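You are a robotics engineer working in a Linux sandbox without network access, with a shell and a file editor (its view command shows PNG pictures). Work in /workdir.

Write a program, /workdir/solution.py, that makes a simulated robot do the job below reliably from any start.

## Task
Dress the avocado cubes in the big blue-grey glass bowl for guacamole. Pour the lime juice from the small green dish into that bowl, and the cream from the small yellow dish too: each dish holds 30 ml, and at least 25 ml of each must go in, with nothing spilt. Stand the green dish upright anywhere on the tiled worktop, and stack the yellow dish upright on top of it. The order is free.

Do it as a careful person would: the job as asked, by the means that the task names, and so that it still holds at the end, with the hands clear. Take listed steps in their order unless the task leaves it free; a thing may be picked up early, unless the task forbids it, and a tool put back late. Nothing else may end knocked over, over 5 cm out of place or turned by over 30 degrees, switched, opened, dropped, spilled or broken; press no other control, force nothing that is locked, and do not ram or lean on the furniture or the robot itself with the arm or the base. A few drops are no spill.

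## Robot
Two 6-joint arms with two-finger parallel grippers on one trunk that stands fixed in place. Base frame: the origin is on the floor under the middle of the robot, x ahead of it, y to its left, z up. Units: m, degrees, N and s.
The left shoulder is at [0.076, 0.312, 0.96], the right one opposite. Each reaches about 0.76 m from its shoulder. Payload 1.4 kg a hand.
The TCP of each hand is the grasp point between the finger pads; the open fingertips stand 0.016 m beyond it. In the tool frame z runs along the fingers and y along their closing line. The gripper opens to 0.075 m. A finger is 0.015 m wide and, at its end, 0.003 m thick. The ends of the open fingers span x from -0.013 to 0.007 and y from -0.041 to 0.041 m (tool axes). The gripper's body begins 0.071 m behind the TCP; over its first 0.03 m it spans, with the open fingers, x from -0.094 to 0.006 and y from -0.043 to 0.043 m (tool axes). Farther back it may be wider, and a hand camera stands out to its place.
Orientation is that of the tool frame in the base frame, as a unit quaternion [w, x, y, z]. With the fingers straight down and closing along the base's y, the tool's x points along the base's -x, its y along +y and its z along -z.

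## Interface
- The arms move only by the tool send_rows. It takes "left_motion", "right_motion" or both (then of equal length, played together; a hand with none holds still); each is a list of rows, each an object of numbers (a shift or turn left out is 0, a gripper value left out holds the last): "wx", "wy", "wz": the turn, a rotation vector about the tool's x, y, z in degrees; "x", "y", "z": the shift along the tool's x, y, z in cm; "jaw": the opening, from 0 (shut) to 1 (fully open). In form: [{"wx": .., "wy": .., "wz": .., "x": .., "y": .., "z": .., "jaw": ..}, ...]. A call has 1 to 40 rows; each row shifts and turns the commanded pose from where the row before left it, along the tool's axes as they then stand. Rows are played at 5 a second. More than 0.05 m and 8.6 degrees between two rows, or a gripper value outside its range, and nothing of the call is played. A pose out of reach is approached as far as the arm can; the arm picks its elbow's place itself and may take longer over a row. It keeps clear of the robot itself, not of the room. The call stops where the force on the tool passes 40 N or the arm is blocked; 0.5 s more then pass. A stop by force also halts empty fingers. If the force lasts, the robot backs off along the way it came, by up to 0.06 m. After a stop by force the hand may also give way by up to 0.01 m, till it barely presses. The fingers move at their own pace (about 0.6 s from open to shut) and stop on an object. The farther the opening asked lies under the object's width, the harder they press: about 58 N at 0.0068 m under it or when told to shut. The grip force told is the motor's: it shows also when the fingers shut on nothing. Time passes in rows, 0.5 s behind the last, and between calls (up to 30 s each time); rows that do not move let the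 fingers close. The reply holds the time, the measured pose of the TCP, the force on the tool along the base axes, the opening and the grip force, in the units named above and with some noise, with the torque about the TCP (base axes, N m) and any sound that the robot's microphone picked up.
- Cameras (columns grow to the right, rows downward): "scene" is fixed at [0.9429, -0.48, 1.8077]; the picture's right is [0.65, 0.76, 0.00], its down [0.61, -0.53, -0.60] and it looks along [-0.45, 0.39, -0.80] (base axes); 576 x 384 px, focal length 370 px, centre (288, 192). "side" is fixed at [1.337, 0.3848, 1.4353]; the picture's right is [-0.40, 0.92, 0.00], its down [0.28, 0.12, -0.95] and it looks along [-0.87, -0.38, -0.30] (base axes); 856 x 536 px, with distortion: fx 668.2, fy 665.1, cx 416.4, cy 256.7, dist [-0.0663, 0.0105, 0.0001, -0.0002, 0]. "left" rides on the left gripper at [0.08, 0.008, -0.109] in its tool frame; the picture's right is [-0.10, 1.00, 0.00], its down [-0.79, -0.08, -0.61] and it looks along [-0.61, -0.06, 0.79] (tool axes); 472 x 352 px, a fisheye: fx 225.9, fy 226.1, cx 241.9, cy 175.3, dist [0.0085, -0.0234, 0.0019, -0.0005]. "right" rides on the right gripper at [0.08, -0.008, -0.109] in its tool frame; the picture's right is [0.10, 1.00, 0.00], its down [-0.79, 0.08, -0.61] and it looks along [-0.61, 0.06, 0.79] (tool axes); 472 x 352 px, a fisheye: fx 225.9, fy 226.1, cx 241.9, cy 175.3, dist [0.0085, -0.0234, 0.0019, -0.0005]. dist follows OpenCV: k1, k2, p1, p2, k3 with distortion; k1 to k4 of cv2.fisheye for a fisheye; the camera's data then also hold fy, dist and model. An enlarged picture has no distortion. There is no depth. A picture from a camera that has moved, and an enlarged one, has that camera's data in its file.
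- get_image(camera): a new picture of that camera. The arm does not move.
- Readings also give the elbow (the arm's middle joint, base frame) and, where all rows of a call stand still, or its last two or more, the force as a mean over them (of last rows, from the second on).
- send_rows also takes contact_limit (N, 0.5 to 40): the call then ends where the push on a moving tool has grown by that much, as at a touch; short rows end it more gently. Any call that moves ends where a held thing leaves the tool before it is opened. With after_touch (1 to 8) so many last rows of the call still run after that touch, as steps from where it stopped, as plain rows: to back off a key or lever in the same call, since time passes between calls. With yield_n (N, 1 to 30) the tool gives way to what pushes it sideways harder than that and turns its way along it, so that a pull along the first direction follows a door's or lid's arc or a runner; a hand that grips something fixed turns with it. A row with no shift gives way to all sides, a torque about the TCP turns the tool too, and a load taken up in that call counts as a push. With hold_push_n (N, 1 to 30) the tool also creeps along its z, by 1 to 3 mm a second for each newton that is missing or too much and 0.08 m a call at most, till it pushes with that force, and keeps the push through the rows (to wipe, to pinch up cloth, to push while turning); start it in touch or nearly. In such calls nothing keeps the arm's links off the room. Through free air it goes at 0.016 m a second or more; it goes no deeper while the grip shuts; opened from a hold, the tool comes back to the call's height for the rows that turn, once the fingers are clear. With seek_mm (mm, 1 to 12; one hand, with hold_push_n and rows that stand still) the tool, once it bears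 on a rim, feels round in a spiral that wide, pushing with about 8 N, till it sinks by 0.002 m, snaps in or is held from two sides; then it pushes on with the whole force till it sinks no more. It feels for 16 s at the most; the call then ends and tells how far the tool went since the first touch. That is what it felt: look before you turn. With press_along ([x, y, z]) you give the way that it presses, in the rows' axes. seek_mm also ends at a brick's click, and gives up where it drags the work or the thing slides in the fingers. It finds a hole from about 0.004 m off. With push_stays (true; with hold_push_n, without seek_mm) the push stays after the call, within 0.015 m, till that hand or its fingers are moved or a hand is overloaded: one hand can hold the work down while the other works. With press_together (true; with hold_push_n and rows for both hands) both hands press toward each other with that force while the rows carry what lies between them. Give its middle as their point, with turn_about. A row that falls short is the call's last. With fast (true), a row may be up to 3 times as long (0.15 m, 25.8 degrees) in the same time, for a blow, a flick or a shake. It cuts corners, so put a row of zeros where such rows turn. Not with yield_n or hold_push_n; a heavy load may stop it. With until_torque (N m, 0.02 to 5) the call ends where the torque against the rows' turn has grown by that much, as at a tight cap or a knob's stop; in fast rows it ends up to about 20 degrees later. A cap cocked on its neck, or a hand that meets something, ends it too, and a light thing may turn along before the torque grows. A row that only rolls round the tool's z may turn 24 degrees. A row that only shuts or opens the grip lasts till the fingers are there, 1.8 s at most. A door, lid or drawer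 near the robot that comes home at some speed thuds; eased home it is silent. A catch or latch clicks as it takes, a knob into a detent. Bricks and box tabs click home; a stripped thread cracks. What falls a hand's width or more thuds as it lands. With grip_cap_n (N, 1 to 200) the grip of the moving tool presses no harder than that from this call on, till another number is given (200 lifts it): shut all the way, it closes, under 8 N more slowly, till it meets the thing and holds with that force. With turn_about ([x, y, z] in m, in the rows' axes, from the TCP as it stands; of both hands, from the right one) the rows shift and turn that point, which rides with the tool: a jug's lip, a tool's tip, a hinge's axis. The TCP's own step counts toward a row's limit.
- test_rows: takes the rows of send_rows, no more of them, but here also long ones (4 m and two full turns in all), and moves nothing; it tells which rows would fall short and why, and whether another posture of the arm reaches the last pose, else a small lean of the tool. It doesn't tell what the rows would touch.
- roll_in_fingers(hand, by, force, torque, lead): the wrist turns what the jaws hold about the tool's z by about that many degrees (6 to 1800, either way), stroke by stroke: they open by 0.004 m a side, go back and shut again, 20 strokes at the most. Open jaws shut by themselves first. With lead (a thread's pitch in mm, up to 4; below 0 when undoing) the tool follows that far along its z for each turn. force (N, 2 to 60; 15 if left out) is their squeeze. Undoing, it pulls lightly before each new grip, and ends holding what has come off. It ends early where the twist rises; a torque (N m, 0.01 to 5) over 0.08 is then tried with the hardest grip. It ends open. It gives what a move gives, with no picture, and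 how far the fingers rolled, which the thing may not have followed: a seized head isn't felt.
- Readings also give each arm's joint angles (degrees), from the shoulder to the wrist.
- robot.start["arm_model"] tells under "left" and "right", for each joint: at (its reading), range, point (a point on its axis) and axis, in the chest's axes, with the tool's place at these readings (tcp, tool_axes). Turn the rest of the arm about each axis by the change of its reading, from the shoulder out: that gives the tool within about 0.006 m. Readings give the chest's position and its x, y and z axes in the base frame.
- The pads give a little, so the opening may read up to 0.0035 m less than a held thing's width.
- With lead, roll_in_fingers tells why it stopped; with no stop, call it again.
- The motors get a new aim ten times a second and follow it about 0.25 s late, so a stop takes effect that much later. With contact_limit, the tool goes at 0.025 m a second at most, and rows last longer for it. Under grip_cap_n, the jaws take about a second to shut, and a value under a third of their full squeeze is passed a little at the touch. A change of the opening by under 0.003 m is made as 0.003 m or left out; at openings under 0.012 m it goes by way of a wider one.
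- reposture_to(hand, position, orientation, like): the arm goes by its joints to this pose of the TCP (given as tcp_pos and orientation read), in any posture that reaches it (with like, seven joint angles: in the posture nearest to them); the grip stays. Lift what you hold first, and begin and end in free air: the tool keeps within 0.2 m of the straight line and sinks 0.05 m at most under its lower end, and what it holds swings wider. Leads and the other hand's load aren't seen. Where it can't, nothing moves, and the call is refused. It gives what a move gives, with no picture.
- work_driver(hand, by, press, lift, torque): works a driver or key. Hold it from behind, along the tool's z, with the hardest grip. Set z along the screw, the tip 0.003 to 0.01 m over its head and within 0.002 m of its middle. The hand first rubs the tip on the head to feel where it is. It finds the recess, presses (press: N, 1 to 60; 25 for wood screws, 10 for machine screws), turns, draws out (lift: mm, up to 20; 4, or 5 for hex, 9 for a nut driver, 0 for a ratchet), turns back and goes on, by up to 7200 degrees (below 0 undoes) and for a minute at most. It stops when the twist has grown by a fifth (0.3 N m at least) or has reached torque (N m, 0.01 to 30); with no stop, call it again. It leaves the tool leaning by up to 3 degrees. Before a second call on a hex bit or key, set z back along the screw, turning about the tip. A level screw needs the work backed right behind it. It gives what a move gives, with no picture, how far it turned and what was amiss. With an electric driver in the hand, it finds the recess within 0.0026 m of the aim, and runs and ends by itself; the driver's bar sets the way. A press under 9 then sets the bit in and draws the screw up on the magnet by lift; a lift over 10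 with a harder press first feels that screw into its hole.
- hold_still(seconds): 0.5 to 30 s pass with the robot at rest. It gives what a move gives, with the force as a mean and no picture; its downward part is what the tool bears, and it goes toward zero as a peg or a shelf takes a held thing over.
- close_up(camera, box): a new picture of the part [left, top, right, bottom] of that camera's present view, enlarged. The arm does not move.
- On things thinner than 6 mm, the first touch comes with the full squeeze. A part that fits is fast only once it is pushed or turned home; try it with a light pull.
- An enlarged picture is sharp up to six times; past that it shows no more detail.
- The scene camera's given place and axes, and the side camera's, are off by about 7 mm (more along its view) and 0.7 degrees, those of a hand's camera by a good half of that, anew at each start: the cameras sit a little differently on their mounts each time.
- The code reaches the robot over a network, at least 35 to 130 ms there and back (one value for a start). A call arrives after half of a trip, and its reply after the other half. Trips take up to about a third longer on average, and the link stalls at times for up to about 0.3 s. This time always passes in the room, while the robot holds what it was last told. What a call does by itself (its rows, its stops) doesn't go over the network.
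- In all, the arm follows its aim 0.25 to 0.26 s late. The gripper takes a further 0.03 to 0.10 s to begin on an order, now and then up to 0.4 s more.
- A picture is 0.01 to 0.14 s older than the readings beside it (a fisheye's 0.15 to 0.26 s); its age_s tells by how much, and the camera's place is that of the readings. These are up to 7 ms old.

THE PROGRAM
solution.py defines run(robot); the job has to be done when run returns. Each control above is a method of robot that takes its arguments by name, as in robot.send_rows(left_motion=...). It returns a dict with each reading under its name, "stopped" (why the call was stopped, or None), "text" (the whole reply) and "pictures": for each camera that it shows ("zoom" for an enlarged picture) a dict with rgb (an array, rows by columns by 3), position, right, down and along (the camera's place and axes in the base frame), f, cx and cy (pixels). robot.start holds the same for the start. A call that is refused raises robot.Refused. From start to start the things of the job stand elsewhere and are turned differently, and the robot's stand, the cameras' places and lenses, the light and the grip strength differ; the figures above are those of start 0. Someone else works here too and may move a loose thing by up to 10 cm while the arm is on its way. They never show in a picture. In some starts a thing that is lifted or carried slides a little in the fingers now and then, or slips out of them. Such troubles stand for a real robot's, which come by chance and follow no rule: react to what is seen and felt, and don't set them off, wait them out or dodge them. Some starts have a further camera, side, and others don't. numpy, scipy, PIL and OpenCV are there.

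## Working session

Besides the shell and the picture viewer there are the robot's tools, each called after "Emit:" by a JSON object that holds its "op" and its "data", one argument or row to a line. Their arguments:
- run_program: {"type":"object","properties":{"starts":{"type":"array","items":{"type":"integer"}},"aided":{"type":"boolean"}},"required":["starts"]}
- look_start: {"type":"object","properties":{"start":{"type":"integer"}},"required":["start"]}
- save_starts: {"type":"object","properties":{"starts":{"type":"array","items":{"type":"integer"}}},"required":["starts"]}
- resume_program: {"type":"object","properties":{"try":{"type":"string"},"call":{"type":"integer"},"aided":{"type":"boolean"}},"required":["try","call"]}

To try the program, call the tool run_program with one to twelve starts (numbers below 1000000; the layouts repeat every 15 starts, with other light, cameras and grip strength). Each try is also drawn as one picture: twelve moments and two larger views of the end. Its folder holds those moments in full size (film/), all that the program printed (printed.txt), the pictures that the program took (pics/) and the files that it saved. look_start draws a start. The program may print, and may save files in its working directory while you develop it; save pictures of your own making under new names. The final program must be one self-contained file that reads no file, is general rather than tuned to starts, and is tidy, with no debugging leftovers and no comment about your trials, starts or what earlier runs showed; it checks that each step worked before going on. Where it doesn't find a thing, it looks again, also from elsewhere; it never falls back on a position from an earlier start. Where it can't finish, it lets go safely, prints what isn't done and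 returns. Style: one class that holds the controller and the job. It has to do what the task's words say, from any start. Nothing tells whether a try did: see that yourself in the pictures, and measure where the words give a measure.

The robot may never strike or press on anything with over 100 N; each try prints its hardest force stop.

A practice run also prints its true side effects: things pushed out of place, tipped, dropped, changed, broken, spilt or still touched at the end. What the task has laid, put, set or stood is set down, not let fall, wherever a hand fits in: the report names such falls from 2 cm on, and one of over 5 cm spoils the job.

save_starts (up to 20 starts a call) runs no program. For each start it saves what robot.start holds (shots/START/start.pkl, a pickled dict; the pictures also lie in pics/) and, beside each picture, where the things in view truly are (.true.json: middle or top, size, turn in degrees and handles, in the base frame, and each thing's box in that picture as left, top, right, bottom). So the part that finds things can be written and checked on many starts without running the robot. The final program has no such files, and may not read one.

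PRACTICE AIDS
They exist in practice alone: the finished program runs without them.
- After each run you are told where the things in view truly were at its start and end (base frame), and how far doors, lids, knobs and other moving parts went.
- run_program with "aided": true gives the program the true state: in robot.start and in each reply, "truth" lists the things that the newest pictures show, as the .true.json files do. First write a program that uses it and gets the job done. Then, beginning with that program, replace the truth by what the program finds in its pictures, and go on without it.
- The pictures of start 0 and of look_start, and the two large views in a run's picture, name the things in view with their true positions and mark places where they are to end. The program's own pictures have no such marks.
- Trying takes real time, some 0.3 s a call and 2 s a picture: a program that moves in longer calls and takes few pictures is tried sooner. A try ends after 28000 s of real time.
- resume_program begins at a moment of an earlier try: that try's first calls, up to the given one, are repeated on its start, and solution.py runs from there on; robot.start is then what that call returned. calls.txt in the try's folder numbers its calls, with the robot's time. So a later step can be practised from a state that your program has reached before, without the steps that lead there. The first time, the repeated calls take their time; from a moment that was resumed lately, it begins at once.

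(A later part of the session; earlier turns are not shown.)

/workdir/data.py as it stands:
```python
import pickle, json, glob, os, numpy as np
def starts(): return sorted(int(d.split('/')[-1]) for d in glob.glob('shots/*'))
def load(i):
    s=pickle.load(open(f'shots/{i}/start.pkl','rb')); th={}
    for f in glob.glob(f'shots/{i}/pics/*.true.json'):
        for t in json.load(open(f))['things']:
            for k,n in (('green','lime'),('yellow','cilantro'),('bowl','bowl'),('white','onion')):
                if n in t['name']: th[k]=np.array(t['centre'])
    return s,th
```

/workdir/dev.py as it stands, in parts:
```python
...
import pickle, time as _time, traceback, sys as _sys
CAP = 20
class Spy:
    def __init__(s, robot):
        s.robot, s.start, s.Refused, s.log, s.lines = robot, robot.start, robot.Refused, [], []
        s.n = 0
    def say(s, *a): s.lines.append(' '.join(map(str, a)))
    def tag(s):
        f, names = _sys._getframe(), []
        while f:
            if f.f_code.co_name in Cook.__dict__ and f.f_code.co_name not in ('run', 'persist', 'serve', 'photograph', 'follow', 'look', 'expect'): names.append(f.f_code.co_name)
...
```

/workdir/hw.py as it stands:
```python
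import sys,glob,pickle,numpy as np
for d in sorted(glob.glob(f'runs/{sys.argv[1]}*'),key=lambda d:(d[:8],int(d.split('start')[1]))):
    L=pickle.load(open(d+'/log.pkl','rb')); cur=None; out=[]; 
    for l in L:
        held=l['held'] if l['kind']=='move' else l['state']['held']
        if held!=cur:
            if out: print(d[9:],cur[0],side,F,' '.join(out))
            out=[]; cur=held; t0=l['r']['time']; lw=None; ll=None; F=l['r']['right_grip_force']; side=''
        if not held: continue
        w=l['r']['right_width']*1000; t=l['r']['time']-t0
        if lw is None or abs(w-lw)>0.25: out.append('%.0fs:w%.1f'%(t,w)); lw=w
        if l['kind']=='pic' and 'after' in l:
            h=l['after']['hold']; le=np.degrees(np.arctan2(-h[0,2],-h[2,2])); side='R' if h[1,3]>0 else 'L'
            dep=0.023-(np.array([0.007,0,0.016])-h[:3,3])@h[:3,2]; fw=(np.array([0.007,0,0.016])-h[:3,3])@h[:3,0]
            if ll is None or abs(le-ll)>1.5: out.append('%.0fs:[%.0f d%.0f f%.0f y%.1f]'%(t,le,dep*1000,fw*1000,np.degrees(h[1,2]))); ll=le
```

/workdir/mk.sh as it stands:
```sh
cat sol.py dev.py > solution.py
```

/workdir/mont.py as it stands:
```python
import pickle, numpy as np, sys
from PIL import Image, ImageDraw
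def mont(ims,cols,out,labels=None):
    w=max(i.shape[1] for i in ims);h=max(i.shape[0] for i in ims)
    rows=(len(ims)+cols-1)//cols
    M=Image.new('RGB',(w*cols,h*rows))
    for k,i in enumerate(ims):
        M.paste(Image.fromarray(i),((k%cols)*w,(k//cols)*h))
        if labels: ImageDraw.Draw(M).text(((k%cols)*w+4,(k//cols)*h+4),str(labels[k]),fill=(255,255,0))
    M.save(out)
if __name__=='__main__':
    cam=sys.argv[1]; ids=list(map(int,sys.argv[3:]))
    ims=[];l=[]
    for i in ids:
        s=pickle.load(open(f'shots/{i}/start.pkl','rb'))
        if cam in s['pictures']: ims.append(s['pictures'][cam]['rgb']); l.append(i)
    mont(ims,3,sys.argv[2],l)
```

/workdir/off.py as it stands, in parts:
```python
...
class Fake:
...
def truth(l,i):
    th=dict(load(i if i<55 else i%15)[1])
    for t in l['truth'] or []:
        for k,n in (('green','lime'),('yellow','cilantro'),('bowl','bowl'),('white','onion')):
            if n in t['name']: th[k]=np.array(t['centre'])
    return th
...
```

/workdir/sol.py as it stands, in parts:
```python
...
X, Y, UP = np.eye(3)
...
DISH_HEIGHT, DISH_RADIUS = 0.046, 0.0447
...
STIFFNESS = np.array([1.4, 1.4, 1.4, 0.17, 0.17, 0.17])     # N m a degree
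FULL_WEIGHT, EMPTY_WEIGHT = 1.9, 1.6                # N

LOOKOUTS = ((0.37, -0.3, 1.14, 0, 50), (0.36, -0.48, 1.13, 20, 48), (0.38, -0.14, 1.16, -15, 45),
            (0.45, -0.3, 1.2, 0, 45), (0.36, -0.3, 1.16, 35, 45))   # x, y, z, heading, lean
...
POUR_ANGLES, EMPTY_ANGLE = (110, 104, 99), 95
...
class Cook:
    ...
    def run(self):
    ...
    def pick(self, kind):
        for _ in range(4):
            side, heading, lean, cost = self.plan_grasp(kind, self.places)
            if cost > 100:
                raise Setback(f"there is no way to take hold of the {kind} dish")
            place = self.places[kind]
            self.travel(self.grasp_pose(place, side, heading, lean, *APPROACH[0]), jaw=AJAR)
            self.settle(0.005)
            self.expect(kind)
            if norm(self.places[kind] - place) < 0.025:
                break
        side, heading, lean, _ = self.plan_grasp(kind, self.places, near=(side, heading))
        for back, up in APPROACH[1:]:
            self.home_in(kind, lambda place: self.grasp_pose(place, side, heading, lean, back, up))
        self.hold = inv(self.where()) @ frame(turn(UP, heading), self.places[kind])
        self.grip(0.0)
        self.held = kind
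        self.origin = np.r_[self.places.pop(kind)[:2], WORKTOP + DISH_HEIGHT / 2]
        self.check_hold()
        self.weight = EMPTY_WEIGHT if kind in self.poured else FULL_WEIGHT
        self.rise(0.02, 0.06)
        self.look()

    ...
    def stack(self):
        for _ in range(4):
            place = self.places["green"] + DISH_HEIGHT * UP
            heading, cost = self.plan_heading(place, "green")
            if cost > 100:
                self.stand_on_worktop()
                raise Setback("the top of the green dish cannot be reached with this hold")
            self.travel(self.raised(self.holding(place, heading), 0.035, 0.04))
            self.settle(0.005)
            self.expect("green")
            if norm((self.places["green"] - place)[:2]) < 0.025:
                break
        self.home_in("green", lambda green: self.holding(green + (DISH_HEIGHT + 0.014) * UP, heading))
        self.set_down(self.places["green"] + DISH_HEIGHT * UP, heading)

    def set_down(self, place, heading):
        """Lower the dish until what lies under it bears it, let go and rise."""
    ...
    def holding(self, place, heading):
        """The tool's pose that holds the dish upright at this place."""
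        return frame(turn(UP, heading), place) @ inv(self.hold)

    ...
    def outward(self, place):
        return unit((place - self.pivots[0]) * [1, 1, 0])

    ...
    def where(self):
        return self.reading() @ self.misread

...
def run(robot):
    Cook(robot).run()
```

Emit:
{"op": "run_program", "data": {
  "starts": [9,12,14,3,6,7],
  "aided": true
}}

```text
start 9: the program ran to its end; ended at 176 s after 96 calls; force stops 0; side effects: none; picture: runs/015_start9/film.png
truly, at the start (base frame, m): dish of lime juice middle [0.628, -0.33, 0.933], turned 178.0 degrees; blue glass mixing bowl middle [0.543, -0.131, 0.964], turned 90.0 degrees; tiled worktop top [0.88, -0.33, 0.91], turned 90.0 degrees; dish of chopped cilantro middle [0.646, -0.442, 0.933], turned 77.0 degrees; steel tablespoon middle [0.395, -0.147, 0.918], turned -84.0 degrees; avocado cube middle [0.493, -0.162, 0.928], turned 97.0 degrees; avocado cube middle [0.513, -0.166, 0.923], turned 88.0 degrees; avocado cube middle [0.53, -0.185, 0.923], turned 87.0 degrees; scored avocado cube middle [0.462, 0.37, 0.95], turned -5.0 degrees; scored avocado cube middle [0.42, 0.296, 0.955], turned 12.0 degrees; scored avocado cube middle [0.459, 0.348, 0.952], turned -5.0 degrees; avocado cube middle [0.525, -0.152, 0.935], turned 115.0 degrees; avocado cube middle [0.514, -0.133, 0.936], turned 93.0 degrees; scored avocado cube middle [0.443, 0.301, 0.953], turned 12.0 degrees; scored avocado cube middle [0.421, 0.266, 0.956], turned 12.0 degrees; avocado cube middle [0.554, -0.198, 0.935], turned 92.0 degrees
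truly, at the end (base frame, m): dish of lime juice middle [0.596, -0.328, 0.933], turned -155.0 degrees; blue glass mixing bowl middle [0.543, -0.131, 0.964], turned 90.0 degrees; tiled worktop top [0.88, -0.33, 0.91], turned 90.0 degrees; dish of chopped cilantro middle [0.599, -0.329, 0.979], turned 73.0 degrees; scored avocado cube middle [0.462, 0.37, 0.95], turned -5.0 degrees; scored avocado cube middle [0.42, 0.296, 0.955], turned 12.0 degrees; scored avocado cube middle [0.459, 0.348, 0.952], turned -5.0 degrees; steel tablespoon middle [0.395, -0.147, 0.918], turned -84.0 degrees; scored avocado cube middle [0.443, 0.301, 0.953], turned 12.0 degrees; scored avocado cube middle [0.421, 0.266, 0.956], turned 12.0 degrees; scored avocado cube middle [0.483, 0.371, 0.949], turned -5.0 degrees; small avocado half middle [0.482, 0.359, 0.95], turned -5.0 degrees; scored avocado cube middle [0.481, 0.345, 0.952], turned -5.0 degrees; part-spooned avocado half middle [0.443, 0.287, 0.954], turned 12.0 degrees; avocado cube middle [0.493, -0.161, 0.927], turned 98.0 degrees; scored avocado cube middle [0.442, 0.269, 0.955], turned 12.0 degrees
Done: both dishes are poured, and the yellow one stands on the green one.

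start 12: the program ran to its end; ended at 186 s after 106 calls; force stops 0; side effects: none; picture: runs/015_start12/film.png
truly, at the start (base frame, m): dish of lime juice middle [0.633, -0.329, 0.933], turned -1.0 degrees; blue glass mixing bowl middle [0.543, -0.131, 0.964], turned 90.0 degrees; tiled worktop top [0.88, -0.33, 0.91], turned 90.0 degrees; dish of chopped cilantro middle [0.712, -0.441, 0.933], turned -100.0 degrees; steel tablespoon middle [0.395, -0.147, 0.918], turned -84.0 degrees; scored avocado cube middle [0.42, 0.296, 0.955], turned 12.0 degrees; scored avocado cube middle [0.421, 0.266, 0.956], turned 12.0 degrees; scored avocado cube middle [0.443, 0.301, 0.953], turned 12.0 degrees; scored avocado cube middle [0.459, 0.348, 0.952], turned -5.0 degrees; scored avocado cube middle [0.462, 0.37, 0.95], turned -5.0 degrees; part-spooned avocado half middle [0.443, 0.287, 0.954], turned 12.0 degrees; scored avocado cube middle [0.442, 0.269, 0.955], turned 12.0 degrees; small avocado half middle [0.482, 0.359, 0.95], turned -5.0 degrees; scored avocado cube middle [0.483, 0.371, 0.949], turned -5.0 degrees; scored avocado cube middle [0.481, 0.345, 0.952], turned -5.0 degrees; scored avocado cube middle [0.411, 0.228, 0.954], turned 2.0 degrees
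truly, at the end (base frame, m): dish of lime juice middle [0.6, -0.349, 0.933], turned -7.0 degrees; blue glass mixing bowl middle [0.543, -0.131, 0.964], turned 90.0 degrees; tiled worktop top [0.88, -0.33, 0.91], turned 90.0 degrees; dish of chopped cilantro middle [0.606, -0.351, 0.979], turned -82.0 degrees; scored avocado cube middle [0.42, 0.296, 0.955], turned 12.0 degrees; scored avocado cube middle [0.421, 0.266, 0.956], turned 12.0 degrees; scored avocado cube middle [0.443, 0.301, 0.953], turned 12.0 degrees; scored avocado cube middle [0.459, 0.348, 0.952], turned -5.0 degrees; scored avocado cube middle [0.462, 0.37, 0.95], turned -5.0 degrees; part-spooned avocado half middle [0.443, 0.287, 0.954], turned 12.0 degrees; scored avocado cube middle [0.442, 0.269, 0.955], turned 12.0 degrees; small avocado half middle [0.482, 0.359, 0.95], turned -5.0 degrees; scored avocado cube middle [0.483, 0.371, 0.949], turned -5.0 degrees; scored avocado cube middle [0.481, 0.345, 0.952], turned -5.0 degrees; scored avocado cube middle [0.411, 0.228, 0.954], turned 2.0 degrees; scored avocado cube middle [0.504, 0.369, 0.951], turned -5.0 degrees
Done: both dishes are poured, and the yellow one stands on the green one.

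start 14: the program ran to its end; ended at 255 s after 144 calls; force stops 0; side effects: none; picture: runs/015_start14/film.png
truly, at the start (base frame, m): dish of lime juice middle [0.6, -0.23, 0.933], turned 90.0 degrees; blue glass mixing bowl middle [0.543, -0.031, 0.964], turned 90.0 degrees; tiled worktop top [0.88, -0.23, 0.91], turned 90.0 degrees; dish of chopped cilantro middle [0.581, -0.351, 0.933], turned 172.0 degrees; scored avocado cube middle [0.42, 0.396, 0.955], turned 12.0 degrees; scored avocado cube middle [0.421, 0.366, 0.956], turned 12.0 degrees; scored avocado cube middle [0.443, 0.401, 0.953], turned 12.0 degrees; part-spooned avocado half middle [0.443, 0.387, 0.954], turned 12.0 degrees; scored avocado cube middle [0.411, 0.328, 0.954], turned 2.0 degrees; scored avocado cube middle [0.442, 0.369, 0.955], turned 12.0 degrees; scored avocado cube middle [0.459, 0.448, 0.952], turned -5.0 degrees; steel tablespoon middle [0.395, -0.047, 0.918], turned -84.0 degrees; scored avocado cube middle [0.462, 0.47, 0.95], turned -5.0 degrees; scored avocado cube middle [0.407, 0.297, 0.955], turned 2.0 degrees; scored avocado cube middle [0.437, 0.328, 0.952], turned 2.0 degrees; avocado cube middle [0.53, -0.085, 0.923], turned 87.0 degrees
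truly, at the end (base frame, m): dish of lime juice middle [0.562, -0.221, 0.933], turned 118.0 degrees; blue glass mixing bowl middle [0.543, -0.031, 0.964], turned 90.0 degrees; tiled worktop top [0.88, -0.23, 0.91], turned 90.0 degrees; dish of chopped cilantro middle [0.569, -0.223, 0.979], turned 164.0 degrees; scored avocado cube middle [0.42, 0.396, 0.955], turned 12.0 degrees; scored avocado cube middle [0.421, 0.366, 0.956], turned 12.0 degrees; scored avocado cube middle [0.443, 0.401, 0.953], turned 12.0 degrees; part-spooned avocado half middle [0.443, 0.387, 0.954], turned 12.0 degrees; scored avocado cube middle [0.411, 0.328, 0.954], turned 2.0 degrees; scored avocado cube middle [0.442, 0.369, 0.955], turned 12.0 degrees; scored avocado cube middle [0.459, 0.448, 0.952], turned -5.0 degrees; scored avocado cube middle [0.462, 0.47, 0.95], turned -5.0 degrees; scored avocado cube middle [0.407, 0.297, 0.955], turned 2.0 degrees; scored avocado cube middle [0.437, 0.328, 0.952], turned 2.0 degrees; scored avocado cube middle [0.481, 0.445, 0.952], turned -5.0 degrees; part-spooned avocado half middle [0.433, 0.313, 0.953], turned 2.0 degrees
Setback: the green dish is not in the fingers
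Setback: the yellow dish is not in the fingers
Done: both dishes are poured, and the yellow one stands on the green one.

start 3: the program ran to its end; ended at 186 s after 107 calls; force stops 0; side effects: none; picture: runs/015_start3/film.png
truly, at the start (base frame, m): dish of lime juice middle [0.582, -0.324, 0.933], turned 118.0 degrees; blue glass mixing bowl middle [0.543, -0.131, 0.964], turned 90.0 degrees; tiled worktop top [0.88, -0.33, 0.91], turned 90.0 degrees; dish of chopped cilantro middle [0.655, -0.458, 0.933], turned 0.0 degrees; steel tablespoon middle [0.395, -0.147, 0.918], turned -84.0 degrees; scored avocado cube middle [0.42, 0.296, 0.955], turned 12.0 degrees; scored avocado cube middle [0.421, 0.266, 0.956], turned 12.0 degrees; scored avocado cube middle [0.443, 0.301, 0.953], turned 12.0 degrees; scored avocado cube middle [0.459, 0.348, 0.952], turned -5.0 degrees; part-spooned avocado half middle [0.443, 0.287, 0.954], turned 12.0 degrees; scored avocado cube middle [0.442, 0.269, 0.955], turned 12.0 degrees; small avocado half middle [0.482, 0.359, 0.95], turned -5.0 degrees; scored avocado cube middle [0.483, 0.371, 0.949], turned -5.0 degrees; scored avocado cube middle [0.411, 0.228, 0.954], turned 2.0 degrees; scored avocado cube middle [0.437, 0.228, 0.952], turned 2.0 degrees; scored avocado cube middle [0.407, 0.197, 0.955], turned 2.0 degrees
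truly, at the end (base frame, m): dish of lime juice middle [0.561, -0.354, 0.933], turned 113.0 degrees; blue glass mixing bowl middle [0.543, -0.131, 0.964], turned 90.0 degrees; tiled worktop top [0.88, -0.33, 0.91], turned 90.0 degrees; dish of chopped cilantro middle [0.566, -0.356, 0.979], turned 24.0 degrees; scored avocado cube middle [0.42, 0.296, 0.955], turned 12.0 degrees; scored avocado cube middle [0.421, 0.266, 0.956], turned 12.0 degrees; scored avocado cube middle [0.443, 0.301, 0.953], turned 12.0 degrees; scored avocado cube middle [0.459, 0.348, 0.952], turned -5.0 degrees; part-spooned avocado half middle [0.443, 0.287, 0.954], turned 12.0 degrees; scored avocado cube middle [0.442, 0.269, 0.955], turned 12.0 degrees; small avocado half middle [0.482, 0.359, 0.95], turned -5.0 degrees; scored avocado cube middle [0.483, 0.371, 0.949], turned -5.0 degrees; scored avocado cube middle [0.411, 0.228, 0.954], turned 2.0 degrees; scored avocado cube middle [0.504, 0.369, 0.951], turned -5.0 degrees; scored avocado cube middle [0.437, 0.228, 0.952], turned 2.0 degrees; scored avocado cube middle [0.407, 0.197, 0.955], turned 2.0 degrees
Done: both dishes are poured, and the yellow one stands on the green one.

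start 6: the program ran to its end; ended at 213 s after 121 calls; force stops 0; side effects: none; picture: runs/015_start6/film.png
truly, at the start (base frame, m): dish of lime juice middle [0.6, -0.33, 0.933], turned 90.0 degrees; blue glass mixing bowl middle [0.543, -0.131, 0.964], turned 90.0 degrees; tiled worktop top [0.88, -0.33, 0.91], turned 90.0 degrees; dish of chopped cilantro middle [0.736, -0.353, 0.933], turned -40.0 degrees; steel tablespoon middle [0.395, -0.147, 0.918], turned -84.0 degrees; scored avocado cube middle [0.42, 0.296, 0.955], turned 12.0 degrees; scored avocado cube middle [0.421, 0.266, 0.956], turned 12.0 degrees; scored avocado cube middle [0.443, 0.301, 0.953], turned 12.0 degrees; scored avocado cube middle [0.459, 0.348, 0.952], turned -5.0 degrees; scored avocado cube middle [0.462, 0.37, 0.95], turned -5.0 degrees; part-spooned avocado half middle [0.443, 0.287, 0.954], turned 12.0 degrees; scored avocado cube middle [0.442, 0.269, 0.955], turned 12.0 degrees; small avocado half middle [0.482, 0.359, 0.95], turned -5.0 degrees; scored avocado cube middle [0.483, 0.371, 0.949], turned -5.0 degrees; scored avocado cube middle [0.481, 0.345, 0.952], turned -5.0 degrees; scored avocado cube middle [0.411, 0.228, 0.954], turned 2.0 degrees
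truly, at the end (base frame, m): dish of lime juice middle [0.584, -0.401, 0.933], turned 85.0 degrees; blue glass mixing bowl middle [0.543, -0.131, 0.964], turned 90.0 degrees; tiled worktop top [0.88, -0.33, 0.91], turned 90.0 degrees; dish of chopped cilantro middle [0.59, -0.404, 0.979], turned -36.0 degrees; scored avocado cube middle [0.42, 0.296, 0.955], turned 12.0 degrees; scored avocado cube middle [0.421, 0.266, 0.956], turned 12.0 degrees; scored avocado cube middle [0.443, 0.301, 0.953], turned 12.0 degrees; scored avocado cube middle [0.459, 0.348, 0.952], turned -5.0 degrees; scored avocado cube middle [0.462, 0.37, 0.95], turned -5.0 degrees; part-spooned avocado half middle [0.443, 0.287, 0.954], turned 12.0 degrees; scored avocado cube middle [0.442, 0.269, 0.955], turned 12.0 degrees; small avocado half middle [0.482, 0.359, 0.95], turned -5.0 degrees; scored avocado cube middle [0.483, 0.371, 0.949], turned -5.0 degrees; scored avocado cube middle [0.481, 0.345, 0.952], turned -5.0 degrees; scored avocado cube middle [0.411, 0.228, 0.954], turned 2.0 degrees; scored avocado cube middle [0.504, 0.369, 0.951], turned -5.0 degrees
Setback: the yellow dish is not in the fingers
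Done: both dishes are poured, and the yellow one stands on the green one.

start 7: the program ran to its end; ended at 188 s after 100 calls; force stops 0; side effects: none; picture: runs/015_start7/film.png
truly, at the start (base frame, m): dish of lime juice middle [0.586, -0.392, 0.933], turned -92.0 degrees; blue glass mixing bowl middle [0.543, -0.131, 0.964], turned 90.0 degrees; tiled worktop top [0.88, -0.33, 0.91], turned 90.0 degrees; dish of chopped cilantro middle [0.729, -0.376, 0.933], turned -34.0 degrees; steel tablespoon middle [0.395, -0.147, 0.918], turned -84.0 degrees; scored avocado cube middle [0.42, 0.296, 0.955], turned 12.0 degrees; scored avocado cube middle [0.421, 0.266, 0.956], turned 12.0 degrees; scored avocado cube middle [0.443, 0.301, 0.953], turned 12.0 degrees; scored avocado cube middle [0.459, 0.348, 0.952], turned -5.0 degrees; scored avocado cube middle [0.462, 0.37, 0.95], turned -5.0 degrees; part-spooned avocado half middle [0.443, 0.287, 0.954], turned 12.0 degrees; scored avocado cube middle [0.442, 0.269, 0.955], turned 12.0 degrees; small avocado half middle [0.482, 0.359, 0.95], turned -5.0 degrees; scored avocado cube middle [0.483, 0.371, 0.949], turned -5.0 degrees; scored avocado cube middle [0.481, 0.345, 0.952], turned -5.0 degrees; scored avocado cube middle [0.411, 0.228, 0.954], turned 2.0 degrees
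truly, at the end (base frame, m): dish of lime juice middle [0.595, -0.457, 0.933], turned -100.0 degrees; blue glass mixing bowl middle [0.543, -0.131, 0.964], turned 90.0 degrees; tiled worktop top [0.88, -0.33, 0.91], turned 90.0 degrees; dish of chopped cilantro middle [0.603, -0.458, 0.979], turned -21.0 degrees; scored avocado cube middle [0.42, 0.296, 0.955], turned 12.0 degrees; scored avocado cube middle [0.421, 0.266, 0.956], turned 12.0 degrees; scored avocado cube middle [0.443, 0.301, 0.953], turned 12.0 degrees; scored avocado cube middle [0.459, 0.348, 0.952], turned -5.0 degrees; scored avocado cube middle [0.462, 0.37, 0.95], turned -5.0 degrees; part-spooned avocado half middle [0.443, 0.287, 0.954], turned 12.0 degrees; scored avocado cube middle [0.442, 0.269, 0.955], turned 12.0 degrees; small avocado half middle [0.482, 0.359, 0.95], turned -5.0 degrees; scored avocado cube middle [0.483, 0.371, 0.949], turned -5.0 degrees; scored avocado cube middle [0.481, 0.345, 0.952], turned -5.0 degrees; scored avocado cube middle [0.411, 0.228, 0.954], turned 2.0 degrees; scored avocado cube middle [0.504, 0.369, 0.951], turned -5.0 degrees
Done: both dishes are poured, and the yellow one stands on the green one.
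```

```bash
cd /workdir && python3 hw.py 015; python3 sm.py 015; grep -n "stopped" runs/015_*/trace.txt | cut -c1-220
```

```text
start3 g R 30.8 0s:w8.3 1s:[56 d22 f11 y2.7] 6s:w7.6 8s:[53 d22 f8 y3.8] 17s:w7.3 30s:w6.9 36s:[44 d22 f5 y2.0]
start3 y L 19.1 0s:w8.5 1s:[56 d22 f11 y-3.7] 8s:w7.7 9s:[50 d22 f7 y-3.7] 12s:w7.1 26s:[46 d21 f5 y-3.4]
start6 g R 32.7 0s:w7.8 1s:[54 d22 f9 y3.7] 18s:w7.5 38s:[51 d21 f7 y0.6]
start6 y  45.7 0s:w0.0
start6 y L 27.9 0s:w9.5 1s:[56 d23 f12 y-1.6] 23s:w9.2
start7 g R 36.6 0s:w8.2 1s:[53 d24 f9 y1.6] 7s:w7.6 8s:[51 d24 f8 y1.6] 27s:[47 d26 f8 y1.3] 34s:w7.2 41s:[45 d23 f5 y0.6]
start7 y R 20.0 0s:w8.4 1s:[55 d22 f11 y2.7] 7s:w8.0 36s:w7.6 37s:[52 d21 f9 y1.7] 43s:[49 d22 f8 y0.9]
start9 g R 35.0 0s:w8.0 1s:[56 d23 f11 y1.6] 8s:w7.1 9s:[47 d22 f6 y3.2]
start9 y R 28.0 0s:w8.5 1s:[55 d23 f10 y3.9] 32s:w7.8 43s:[50 d22 f8 y4.0]
start12 g R 39.7 0s:w8.1 1s:[51 d23 f11 y3.5] 30s:w7.5 34s:w7.0 35s:[46 d21 f6 y4.0]
start12 y R 28.2 0s:w9.6 1s:[55 d26 f14 y2.9] 19s:w8.4 27s:[48 d25 f9 y2.4] 34s:w7.8 42s:[43 d25 f6 y2.7]
start14 g R 27.8 0s:w7.9 1s:[51 d23 f10 y5.0] 4s:w0.0
start14 g L 36.5 0s:w7.6 1s:[57 d19 f9 y-1.2] 44s:w7.2 46s:[54 d19 f8 y-1.4] 53s:[51 d22 f10 y-2.7]
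start14 y  23.7 0s:w0.0
start14 y R 32.3 0s:w8.3 1s:[55 d22 f10 y1.9] 20s:w7.9
015_start3 | pour t106@[ -9 -26 127], g lean 56>43, down z0.933 t0, pour t102@[-15  13 127], y lean 56>46, down z0.979 t1, END [ 5 -2 46] at [ 0.561 -0.354] | BIG b#21:25/0.94 b#25:25/0.93 b#42:28/0.87 g#74:25/0.93 b#77:27/0.92
015_start6 | pour t107@[  5  -3 113], g lean 54>52, down z0.933 t0, STOP#72 ght hand): the held thing left the tool;, down z0.933 t0, pour t109@[ 18  27 109], y lean 56>56, down z0.979 t2, END [ 6 -3 46] at [ 0.584 -0.401] 
015_start7 | pour t105@[ -3 -13 130], g lean 53>45, down z0.933 t0, pour t109@[ -8 -23 121], y lean 55>49, down z0.980 t1, END [ 8 -1 46] at [ 0.595 -0.457] | BIG b#11:31/0.74
015_start9 | pour t104@[-12 -19 127], g lean 56>47, down z0.934 t1, pour t107@[  9 -13 122], y lean 55>50, down z0.980 t2, END [ 3 -1 46] at [ 0.596 -0.328] 
015_start12 | pour t111@[ -6 -23 118], g lean 51>45, down z0.933 t0, pour t107@[ 10 -14 119], y lean 55>43, down z0.979 t1, END [ 6 -2 46] at [ 0.6   -0.349] 
015_start14 | MOVED:g#19[ 4 -1  0], MOVED:y#23[ 2 -7  0], STOP#23 ght hand): the held thing left the tool;, g lean 51>51, down z0.933 t0, pour t104@[18  1 98], g lean 57>51, down z0.934 t1, STOP#92 ght hand): the held thing left the tool;, down z0.933 t0, pour t111@[ -9 -18 104], y lean 55>54, down z0.979 t1, END [ 7 -2 46] at [ 0.562 -0.221] | BIG b#45:27/0.92 b#48:33/0.90
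runs/015_start14/trace.txt:19:#23 t35.5 pour/travel n20 at [ 0.533 -0.266  1.092] err [ -21. -177.   -9.] w 0.0 g [0.552, -0.271, 0.933] t0 stopped in row 6 (right hand): the held thing left the tool; the commanded pose 
runs/015_start14/trace.txt:81:#92 t162.1 pick/rise/line n8 at [ 0.567 -0.398  1.002] err [11. -1. -7.] w 0.0 y [0.577, -0.356, 0.933] t0 stopped in row 7 (right hand): the held thing left the tool; the commanded pose is 
runs/015_start6/trace.txt:61:#72 t123.2 pick/rise/line n8 at [ 0.727 -0.317  1.031] err [ 6. -0. 22.] w 0.0 y [0.729, -0.34, 0.933] t0 stopped in row 8 (right hand): the held thing left the tool; the commanded pose is no
```

```bash
cd /workdir && cat > sb.py <<'E'
from off import *
import glob,sys
for d in sorted(sum([glob.glob('runs/'+a+'*') for a in sys.argv[1:]],[])):
    L=pickle.load(open(d+'/log.pkl','rb')); i=int(d.split('start')[1])
    P=[l for l in L if l['kind']=='pic' and 'stack/home_in' in l['tag'] and 'after' in l]
    if not P: continue
    l=P[-1]; th=truth(l,i); a=l['after']; c=Cook(Fake(load(i%15)[0])); c.reply=l['r']; c.misread=a['misread']
    y=(c.where()@a['hold'])[:3,3]; g=a['places']['green']
    E=[m for m in L if m['kind']=='pic'][-1]; e=truth(E,i)
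    S=[m for m in L if m['kind']=='move' and 'stack/set_down' in m['tag'] and 'let_go' not in m['tag'] and 'rise' not in m['tag']][-1]; s=truth(dict(truth=S['r']['truth']),i)
    f=lambda v:(v*1000).round().astype(int)
    print(d[5:],'est',f(y-g),'true',f(th['yellow']-th['green']),'yerr',f(y-th['yellow']),'gerr',f(g-th['green']),'down',f(s['yellow']-s['green']),'end',f(e['yellow']-e['green']),'seen',f(E['after']['places']['yellow']-E['after']['places']['green']))
E
python3 sb.py 013 015
```

```text
013_start10 est [ 1 -1 59] true [ 4 -1 59] yerr [-8 -7  0] gerr [-5 -7  0] down [ 7  1 46] end [ 8  1 46] seen [ 6  1 46]
013_start11 est [ 0 -1 62] true [ 2 -1 63] yerr [-7 -1 -1] gerr [-5 -1  0] down [ 3  0 46] end [ 4  0 46] seen [ 5  1 46]
013_start12 est [ 0 -2 61] true [ 2 -3 61] yerr [ 6 -1  0] gerr [ 8 -2  0] down [ 5 -2 46] end [ 5 -2 46] seen [ 4 -3 46]
013_start13 est [-1  1 56] true [ 0  1 58] yerr [-8  0 -2] gerr [-7  0  0] down [ 3 -1 46] end [ 4 -1 46] seen [ 3 -2 46]
013_start2 est [ 1  1 62] true [ 3  2 63] yerr [ 2  6 -1] gerr [4 6 0] down [ 4  1 47] end [ 5  2 46] seen [ 5  2 46]
013_start3 est [ 0  2 58] true [ 1  2 60] yerr [ 8  7 -2] gerr [9 7 0] down [ 5  2 46] end [ 7  2 46] seen [ 6  1 46]
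013_start4 est [-2  1 59] true [ 0  2 60] yerr [-3  1 -1] gerr [-2  1  0] down [ 3  2 47] end [ 4  2 46] seen [ 4  2 46]
013_start5 est [-1  1 59] true [ 0  0 60] yerr [-10  -1  -1] gerr [-9 -1  0] down [ 1  0 47] end [ 3  2 46] seen [ 3  2 46]
013_start7 est [ 3  0 62] true [ 4 -1 62] yerr [2 4 0] gerr [3 3 0] down [ 3  0 46] end [ 3  0 46] seen [ 4 -1 46]
013_start9 est [-1  0 62] true [ 4 -1 60] yerr [10 -4  2] gerr [15 -5  0] down [ 9 -1 47] end [ 9 -1 46] seen [ 7 -1 46]
015_start12 est [-1 -2 61] true [ 1 -2 61] yerr [3 0 0] gerr [4 0 0] down [ 5 -2 46] end [ 6 -2 46] seen [ 6 -2 46]
015_start14 est [ 0 -3 59] true [ 4 -3 58] yerr [-10  -2   1] gerr [-6 -2  0] down [ 7 -2 46] end [ 7 -2 46] seen [ 5 -1 46]
015_start3 est [ 1 -1 60] true [ 3 -1 61] yerr [12  3 -1] gerr [14  2  0] down [ 5 -2 46] end [ 5 -2 46] seen [ 5 -2 46]
015_start6 est [ 2  3 59] true [ 5  2 59] yerr [-5 -1  0] gerr [-2 -1  0] down [ 5 -3 46] end [ 6 -3 46] seen [ 5 -3 46]
015_start7 est [-1  0 62] true [ 2  0 60] yerr [8 5 2] gerr [11  5  0] down [ 8 -1 47] end [ 8 -1 46] seen [ 8 -2 46]
015_start9 est [ 2  0 60] true [ 3  0 61] yerr [ 3  0 -1] gerr [4 0 0] down [ 2 -1 47] end [ 3 -1 46] seen [ 4 -1 46]
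```

```bash
cd /workdir && python3 - <<'E'
s=open('sol.py').read()
def rep(a,b):
    global s
    assert s.count(a)==1,a
    s=s.replace(a,b)
rep("""        for _ in range(4):
            place = self.places["green"] + DISH_HEIGHT * UP
            heading, cost""","""        def on_top(green):
            return green + DISH_HEIGHT * UP - CREEP * self.outward(green)

        for _ in range(4):
            place = on_top(self.places["green"])
            heading, cost""")
rep("""self.holding(green + (DISH_HEIGHT + 0.014) * UP, heading))
        self.set_down(self.places["green"] + DISH_HEIGHT * UP, heading)""","""self.holding(on_top(green) + 0.014 * UP, heading))
        self.set_down(on_top(self.places["green"]), heading)""")
rep("""FULL_WEIGHT, EMPTY_WEIGHT = 1.9, 1.6                # N
""","""FULL_WEIGHT, EMPTY_WEIGHT = 1.9, 1.6                # N
CREEP = 0.004                                       # how far the soft arm spreads as it sets a dish down
""")
open('sol.py','w').write(s)
d=open('dev.py').read()
d=d.replace("CAP = 20","CAP = 0\nPOUR_ANGLES, EMPTY_ANGLE = (95,), 80")
d=d.replace("""    try:
        c.run()""","""    sv = c.serve
    def zoom(p, half):
        s = robot.start['pictures']['scene']; v = p - np.array(s['position'])
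        u, w = s['cx'] + s['f'] * (v @ s['right']) / (v @ s['along']), s['cy'] + s['f'] * (v @ s['down']) / (v @ s['along'])
        spy.log.append(dict(kind='zoom', held=None, n=spy.n, r={}, rgb=robot.close_up(camera='scene', box=[int(u - half), int(w - half), int(u + half), int(w + half)])['pictures']['zoom']['rgb'])); spy.n += 1
    def serve(kind):
        sv(kind); zoom(c.places[kind], 28); zoom(c.places['bowl'], 75)
    if ZOOM: c.serve = serve
    try:
        c.run()""").replace("class Spy:","ZOOM = 1\nclass Spy:")
open('dev.py','w').write(d)
E
sh mk.sh; python3 -c "import solution"
```

```text
(no output)
```

Emit:
{"op": "run_program", "data": {
  "starts": [61,64],
  "aided": true
}}

```text
start 61: the program ran to its end; ended at 183 s after 103 calls; force stops 0; side effects: none; picture: runs/016_start61/film.png
truly, at the start (base frame, m): dish of lime juice middle [0.6, -0.23, 0.933], turned 90.0 degrees; blue glass mixing bowl middle [0.543, -0.031, 0.964], turned 90.0 degrees; tiled worktop top [0.88, -0.23, 0.91], turned 90.0 degrees; dish of chopped cilantro middle [0.601, -0.342, 0.933], turned -87.0 degrees; scored avocado cube middle [0.42, 0.396, 0.955], turned 12.0 degrees; scored avocado cube middle [0.421, 0.366, 0.956], turned 12.0 degrees; scored avocado cube middle [0.443, 0.401, 0.953], turned 12.0 degrees; steel tablespoon middle [0.395, -0.047, 0.918], turned -84.0 degrees; part-spooned avocado half middle [0.443, 0.387, 0.954], turned 12.0 degrees; scored avocado cube middle [0.411, 0.328, 0.954], turned 2.0 degrees; scored avocado cube middle [0.442, 0.369, 0.955], turned 12.0 degrees; scored avocado cube middle [0.459, 0.448, 0.952], turned -5.0 degrees; scored avocado cube middle [0.462, 0.47, 0.95], turned -5.0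 degrees; scored avocado cube middle [0.407, 0.297, 0.955], turned 2.0 degrees; avocado cube middle [0.53, -0.085, 0.923], turned 87.0 degrees; scored avocado cube middle [0.437, 0.328, 0.952], turned 2.0 degrees
truly, at the end (base frame, m): dish of lime juice middle [0.547, -0.227, 0.933], turned 101.0 degrees; blue glass mixing bowl middle [0.543, -0.031, 0.964], turned 90.0 degrees; tiled worktop top [0.88, -0.23, 0.91], turned 90.0 degrees; dish of chopped cilantro middle [0.548, -0.228, 0.979], turned -93.0 degrees; scored avocado cube middle [0.42, 0.396, 0.955], turned 12.0 degrees; scored avocado cube middle [0.421, 0.366, 0.956], turned 12.0 degrees; scored avocado cube middle [0.443, 0.401, 0.953], turned 12.0 degrees; part-spooned avocado half middle [0.443, 0.387, 0.954], turned 12.0 degrees; scored avocado cube middle [0.411, 0.328, 0.954], turned 2.0 degrees; scored avocado cube middle [0.442, 0.369, 0.955], turned 12.0 degrees; scored avocado cube middle [0.459, 0.448, 0.952], turned -5.0 degrees; scored avocado cube middle [0.462, 0.47, 0.95], turned -5.0 degrees; scored avocado cube middle [0.407, 0.297, 0.955], turned 2.0 degrees; scored avocado cube middle [0.437, 0.328, 0.952], turned 2.0 degrees; scored avocado cube middle [0.481, 0.445, 0.952], turned -5.0 degrees; small avocado half middle [0.482, 0.459, 0.95], turned -5.0 degrees
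Done: both dishes are poured, and the yellow one stands on the green one.

start 64: the program ran to its end; ended at 186 s after 111 calls; force stops 0; side effects: none; picture: runs/016_start64/film.png
truly, at the start (base frame, m): dish of lime juice middle [0.6, -0.18, 0.933], turned 90.0 degrees; blue glass mixing bowl middle [0.543, 0.019, 0.964], turned 90.0 degrees; tiled worktop top [0.88, -0.18, 0.91], turned 90.0 degrees; dish of chopped cilantro middle [0.671, -0.295, 0.933], turned -76.0 degrees; scored avocado cube middle [0.42, 0.446, 0.955], turned 12.0 degrees; scored avocado cube middle [0.421, 0.416, 0.956], turned 12.0 degrees; scored avocado cube middle [0.411, 0.378, 0.954], turned 2.0 degrees; scored avocado cube middle [0.407, 0.347, 0.955], turned 2.0 degrees; part-spooned avocado half middle [0.443, 0.437, 0.954], turned 12.0 degrees; scored avocado cube middle [0.443, 0.451, 0.953], turned 12.0 degrees; scored avocado cube middle [0.442, 0.419, 0.955], turned 12.0 degrees; part-spooned avocado half middle [0.433, 0.363, 0.953], turned 2.0 degrees; scored avocado cube middle [0.437, 0.378, 0.952], turned 2.0 degrees; scored avocado cube middle [0.431, 0.347, 0.954], turned 2.0 degrees; scored avocado cube middle [0.459, 0.498, 0.952], turned -5.0 degrees; scored avocado cube middle [0.462, 0.52, 0.95], turned -5.0 degrees
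truly, at the end (base frame, m): dish of lime juice middle [0.55, -0.201, 0.933], turned 83.0 degrees; blue glass mixing bowl middle [0.543, 0.019, 0.964], turned 90.0 degrees; tiled worktop top [0.88, -0.18, 0.91], turned 90.0 degrees; dish of chopped cilantro middle [0.551, -0.202, 0.979], turned -63.0 degrees; scored avocado cube middle [0.42, 0.446, 0.955], turned 12.0 degrees; scored avocado cube middle [0.421, 0.416, 0.956], turned 12.0 degrees; scored avocado cube middle [0.411, 0.378, 0.954], turned 2.0 degrees; scored avocado cube middle [0.407, 0.347, 0.955], turned 2.0 degrees; part-spooned avocado half middle [0.443, 0.437, 0.954], turned 12.0 degrees; scored avocado cube middle [0.443, 0.451, 0.953], turned 12.0 degrees; scored avocado cube middle [0.442, 0.419, 0.955], turned 12.0 degrees; part-spooned avocado half middle [0.433, 0.363, 0.953], turned 2.0 degrees; scored avocado cube middle [0.437, 0.378, 0.952], turned 2.0 degrees; scored avocado cube middle [0.431, 0.347, 0.954], turned 2.0 degrees; scored avocado cube middle [0.459, 0.498, 0.952], turned -5.0 degrees; scored avocado cube middle [0.462, 0.52, 0.95], turned -5.0 degrees
Done: both dishes are poured, and the yellow one stands on the green one.
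```

```bash
cd /workdir && sed -i "s/^    for l in L:$/    for l in [l for l in L if l['kind']!='zoom']:/" sm.py hw.py && python3 sm.py 016; cat > zz.py <<'E'
from off import *
import glob,sys
ims=[]
for d in sorted(glob.glob('runs/'+sys.argv[1]+'*')):
    ims+=[cv2.resize(l['rgb'],(int(sys.argv[3]),)*2,interpolation=cv2.INTER_AREA) for l in pickle.load(open(d+'/log.pkl','rb')) if l['kind']=='zoom']
mont(ims,int(sys.argv[2]),'view/a.png')
E
python3 zz.py 016 4 400
```

```text
016_start61 | MOVED:g#18[7 0 2]T3, pour t94@[-34 -11 124], g lean 52>42, down z0.934 t1, pour t95@[  5 -14 126], y lean 52>47, down z0.980 t1, END [ 1 -1 46] at [ 0.547 -0.227] | BIG b#24:30/0.87
016_start64 | pour t94@[-40 -41 120], g lean 48>45, down z0.933 t0, pour t94@[-40 -44 121], y lean 52>44, down z0.980 t1, END [ 1 -1 46] at [ 0.55  -0.201] 
```

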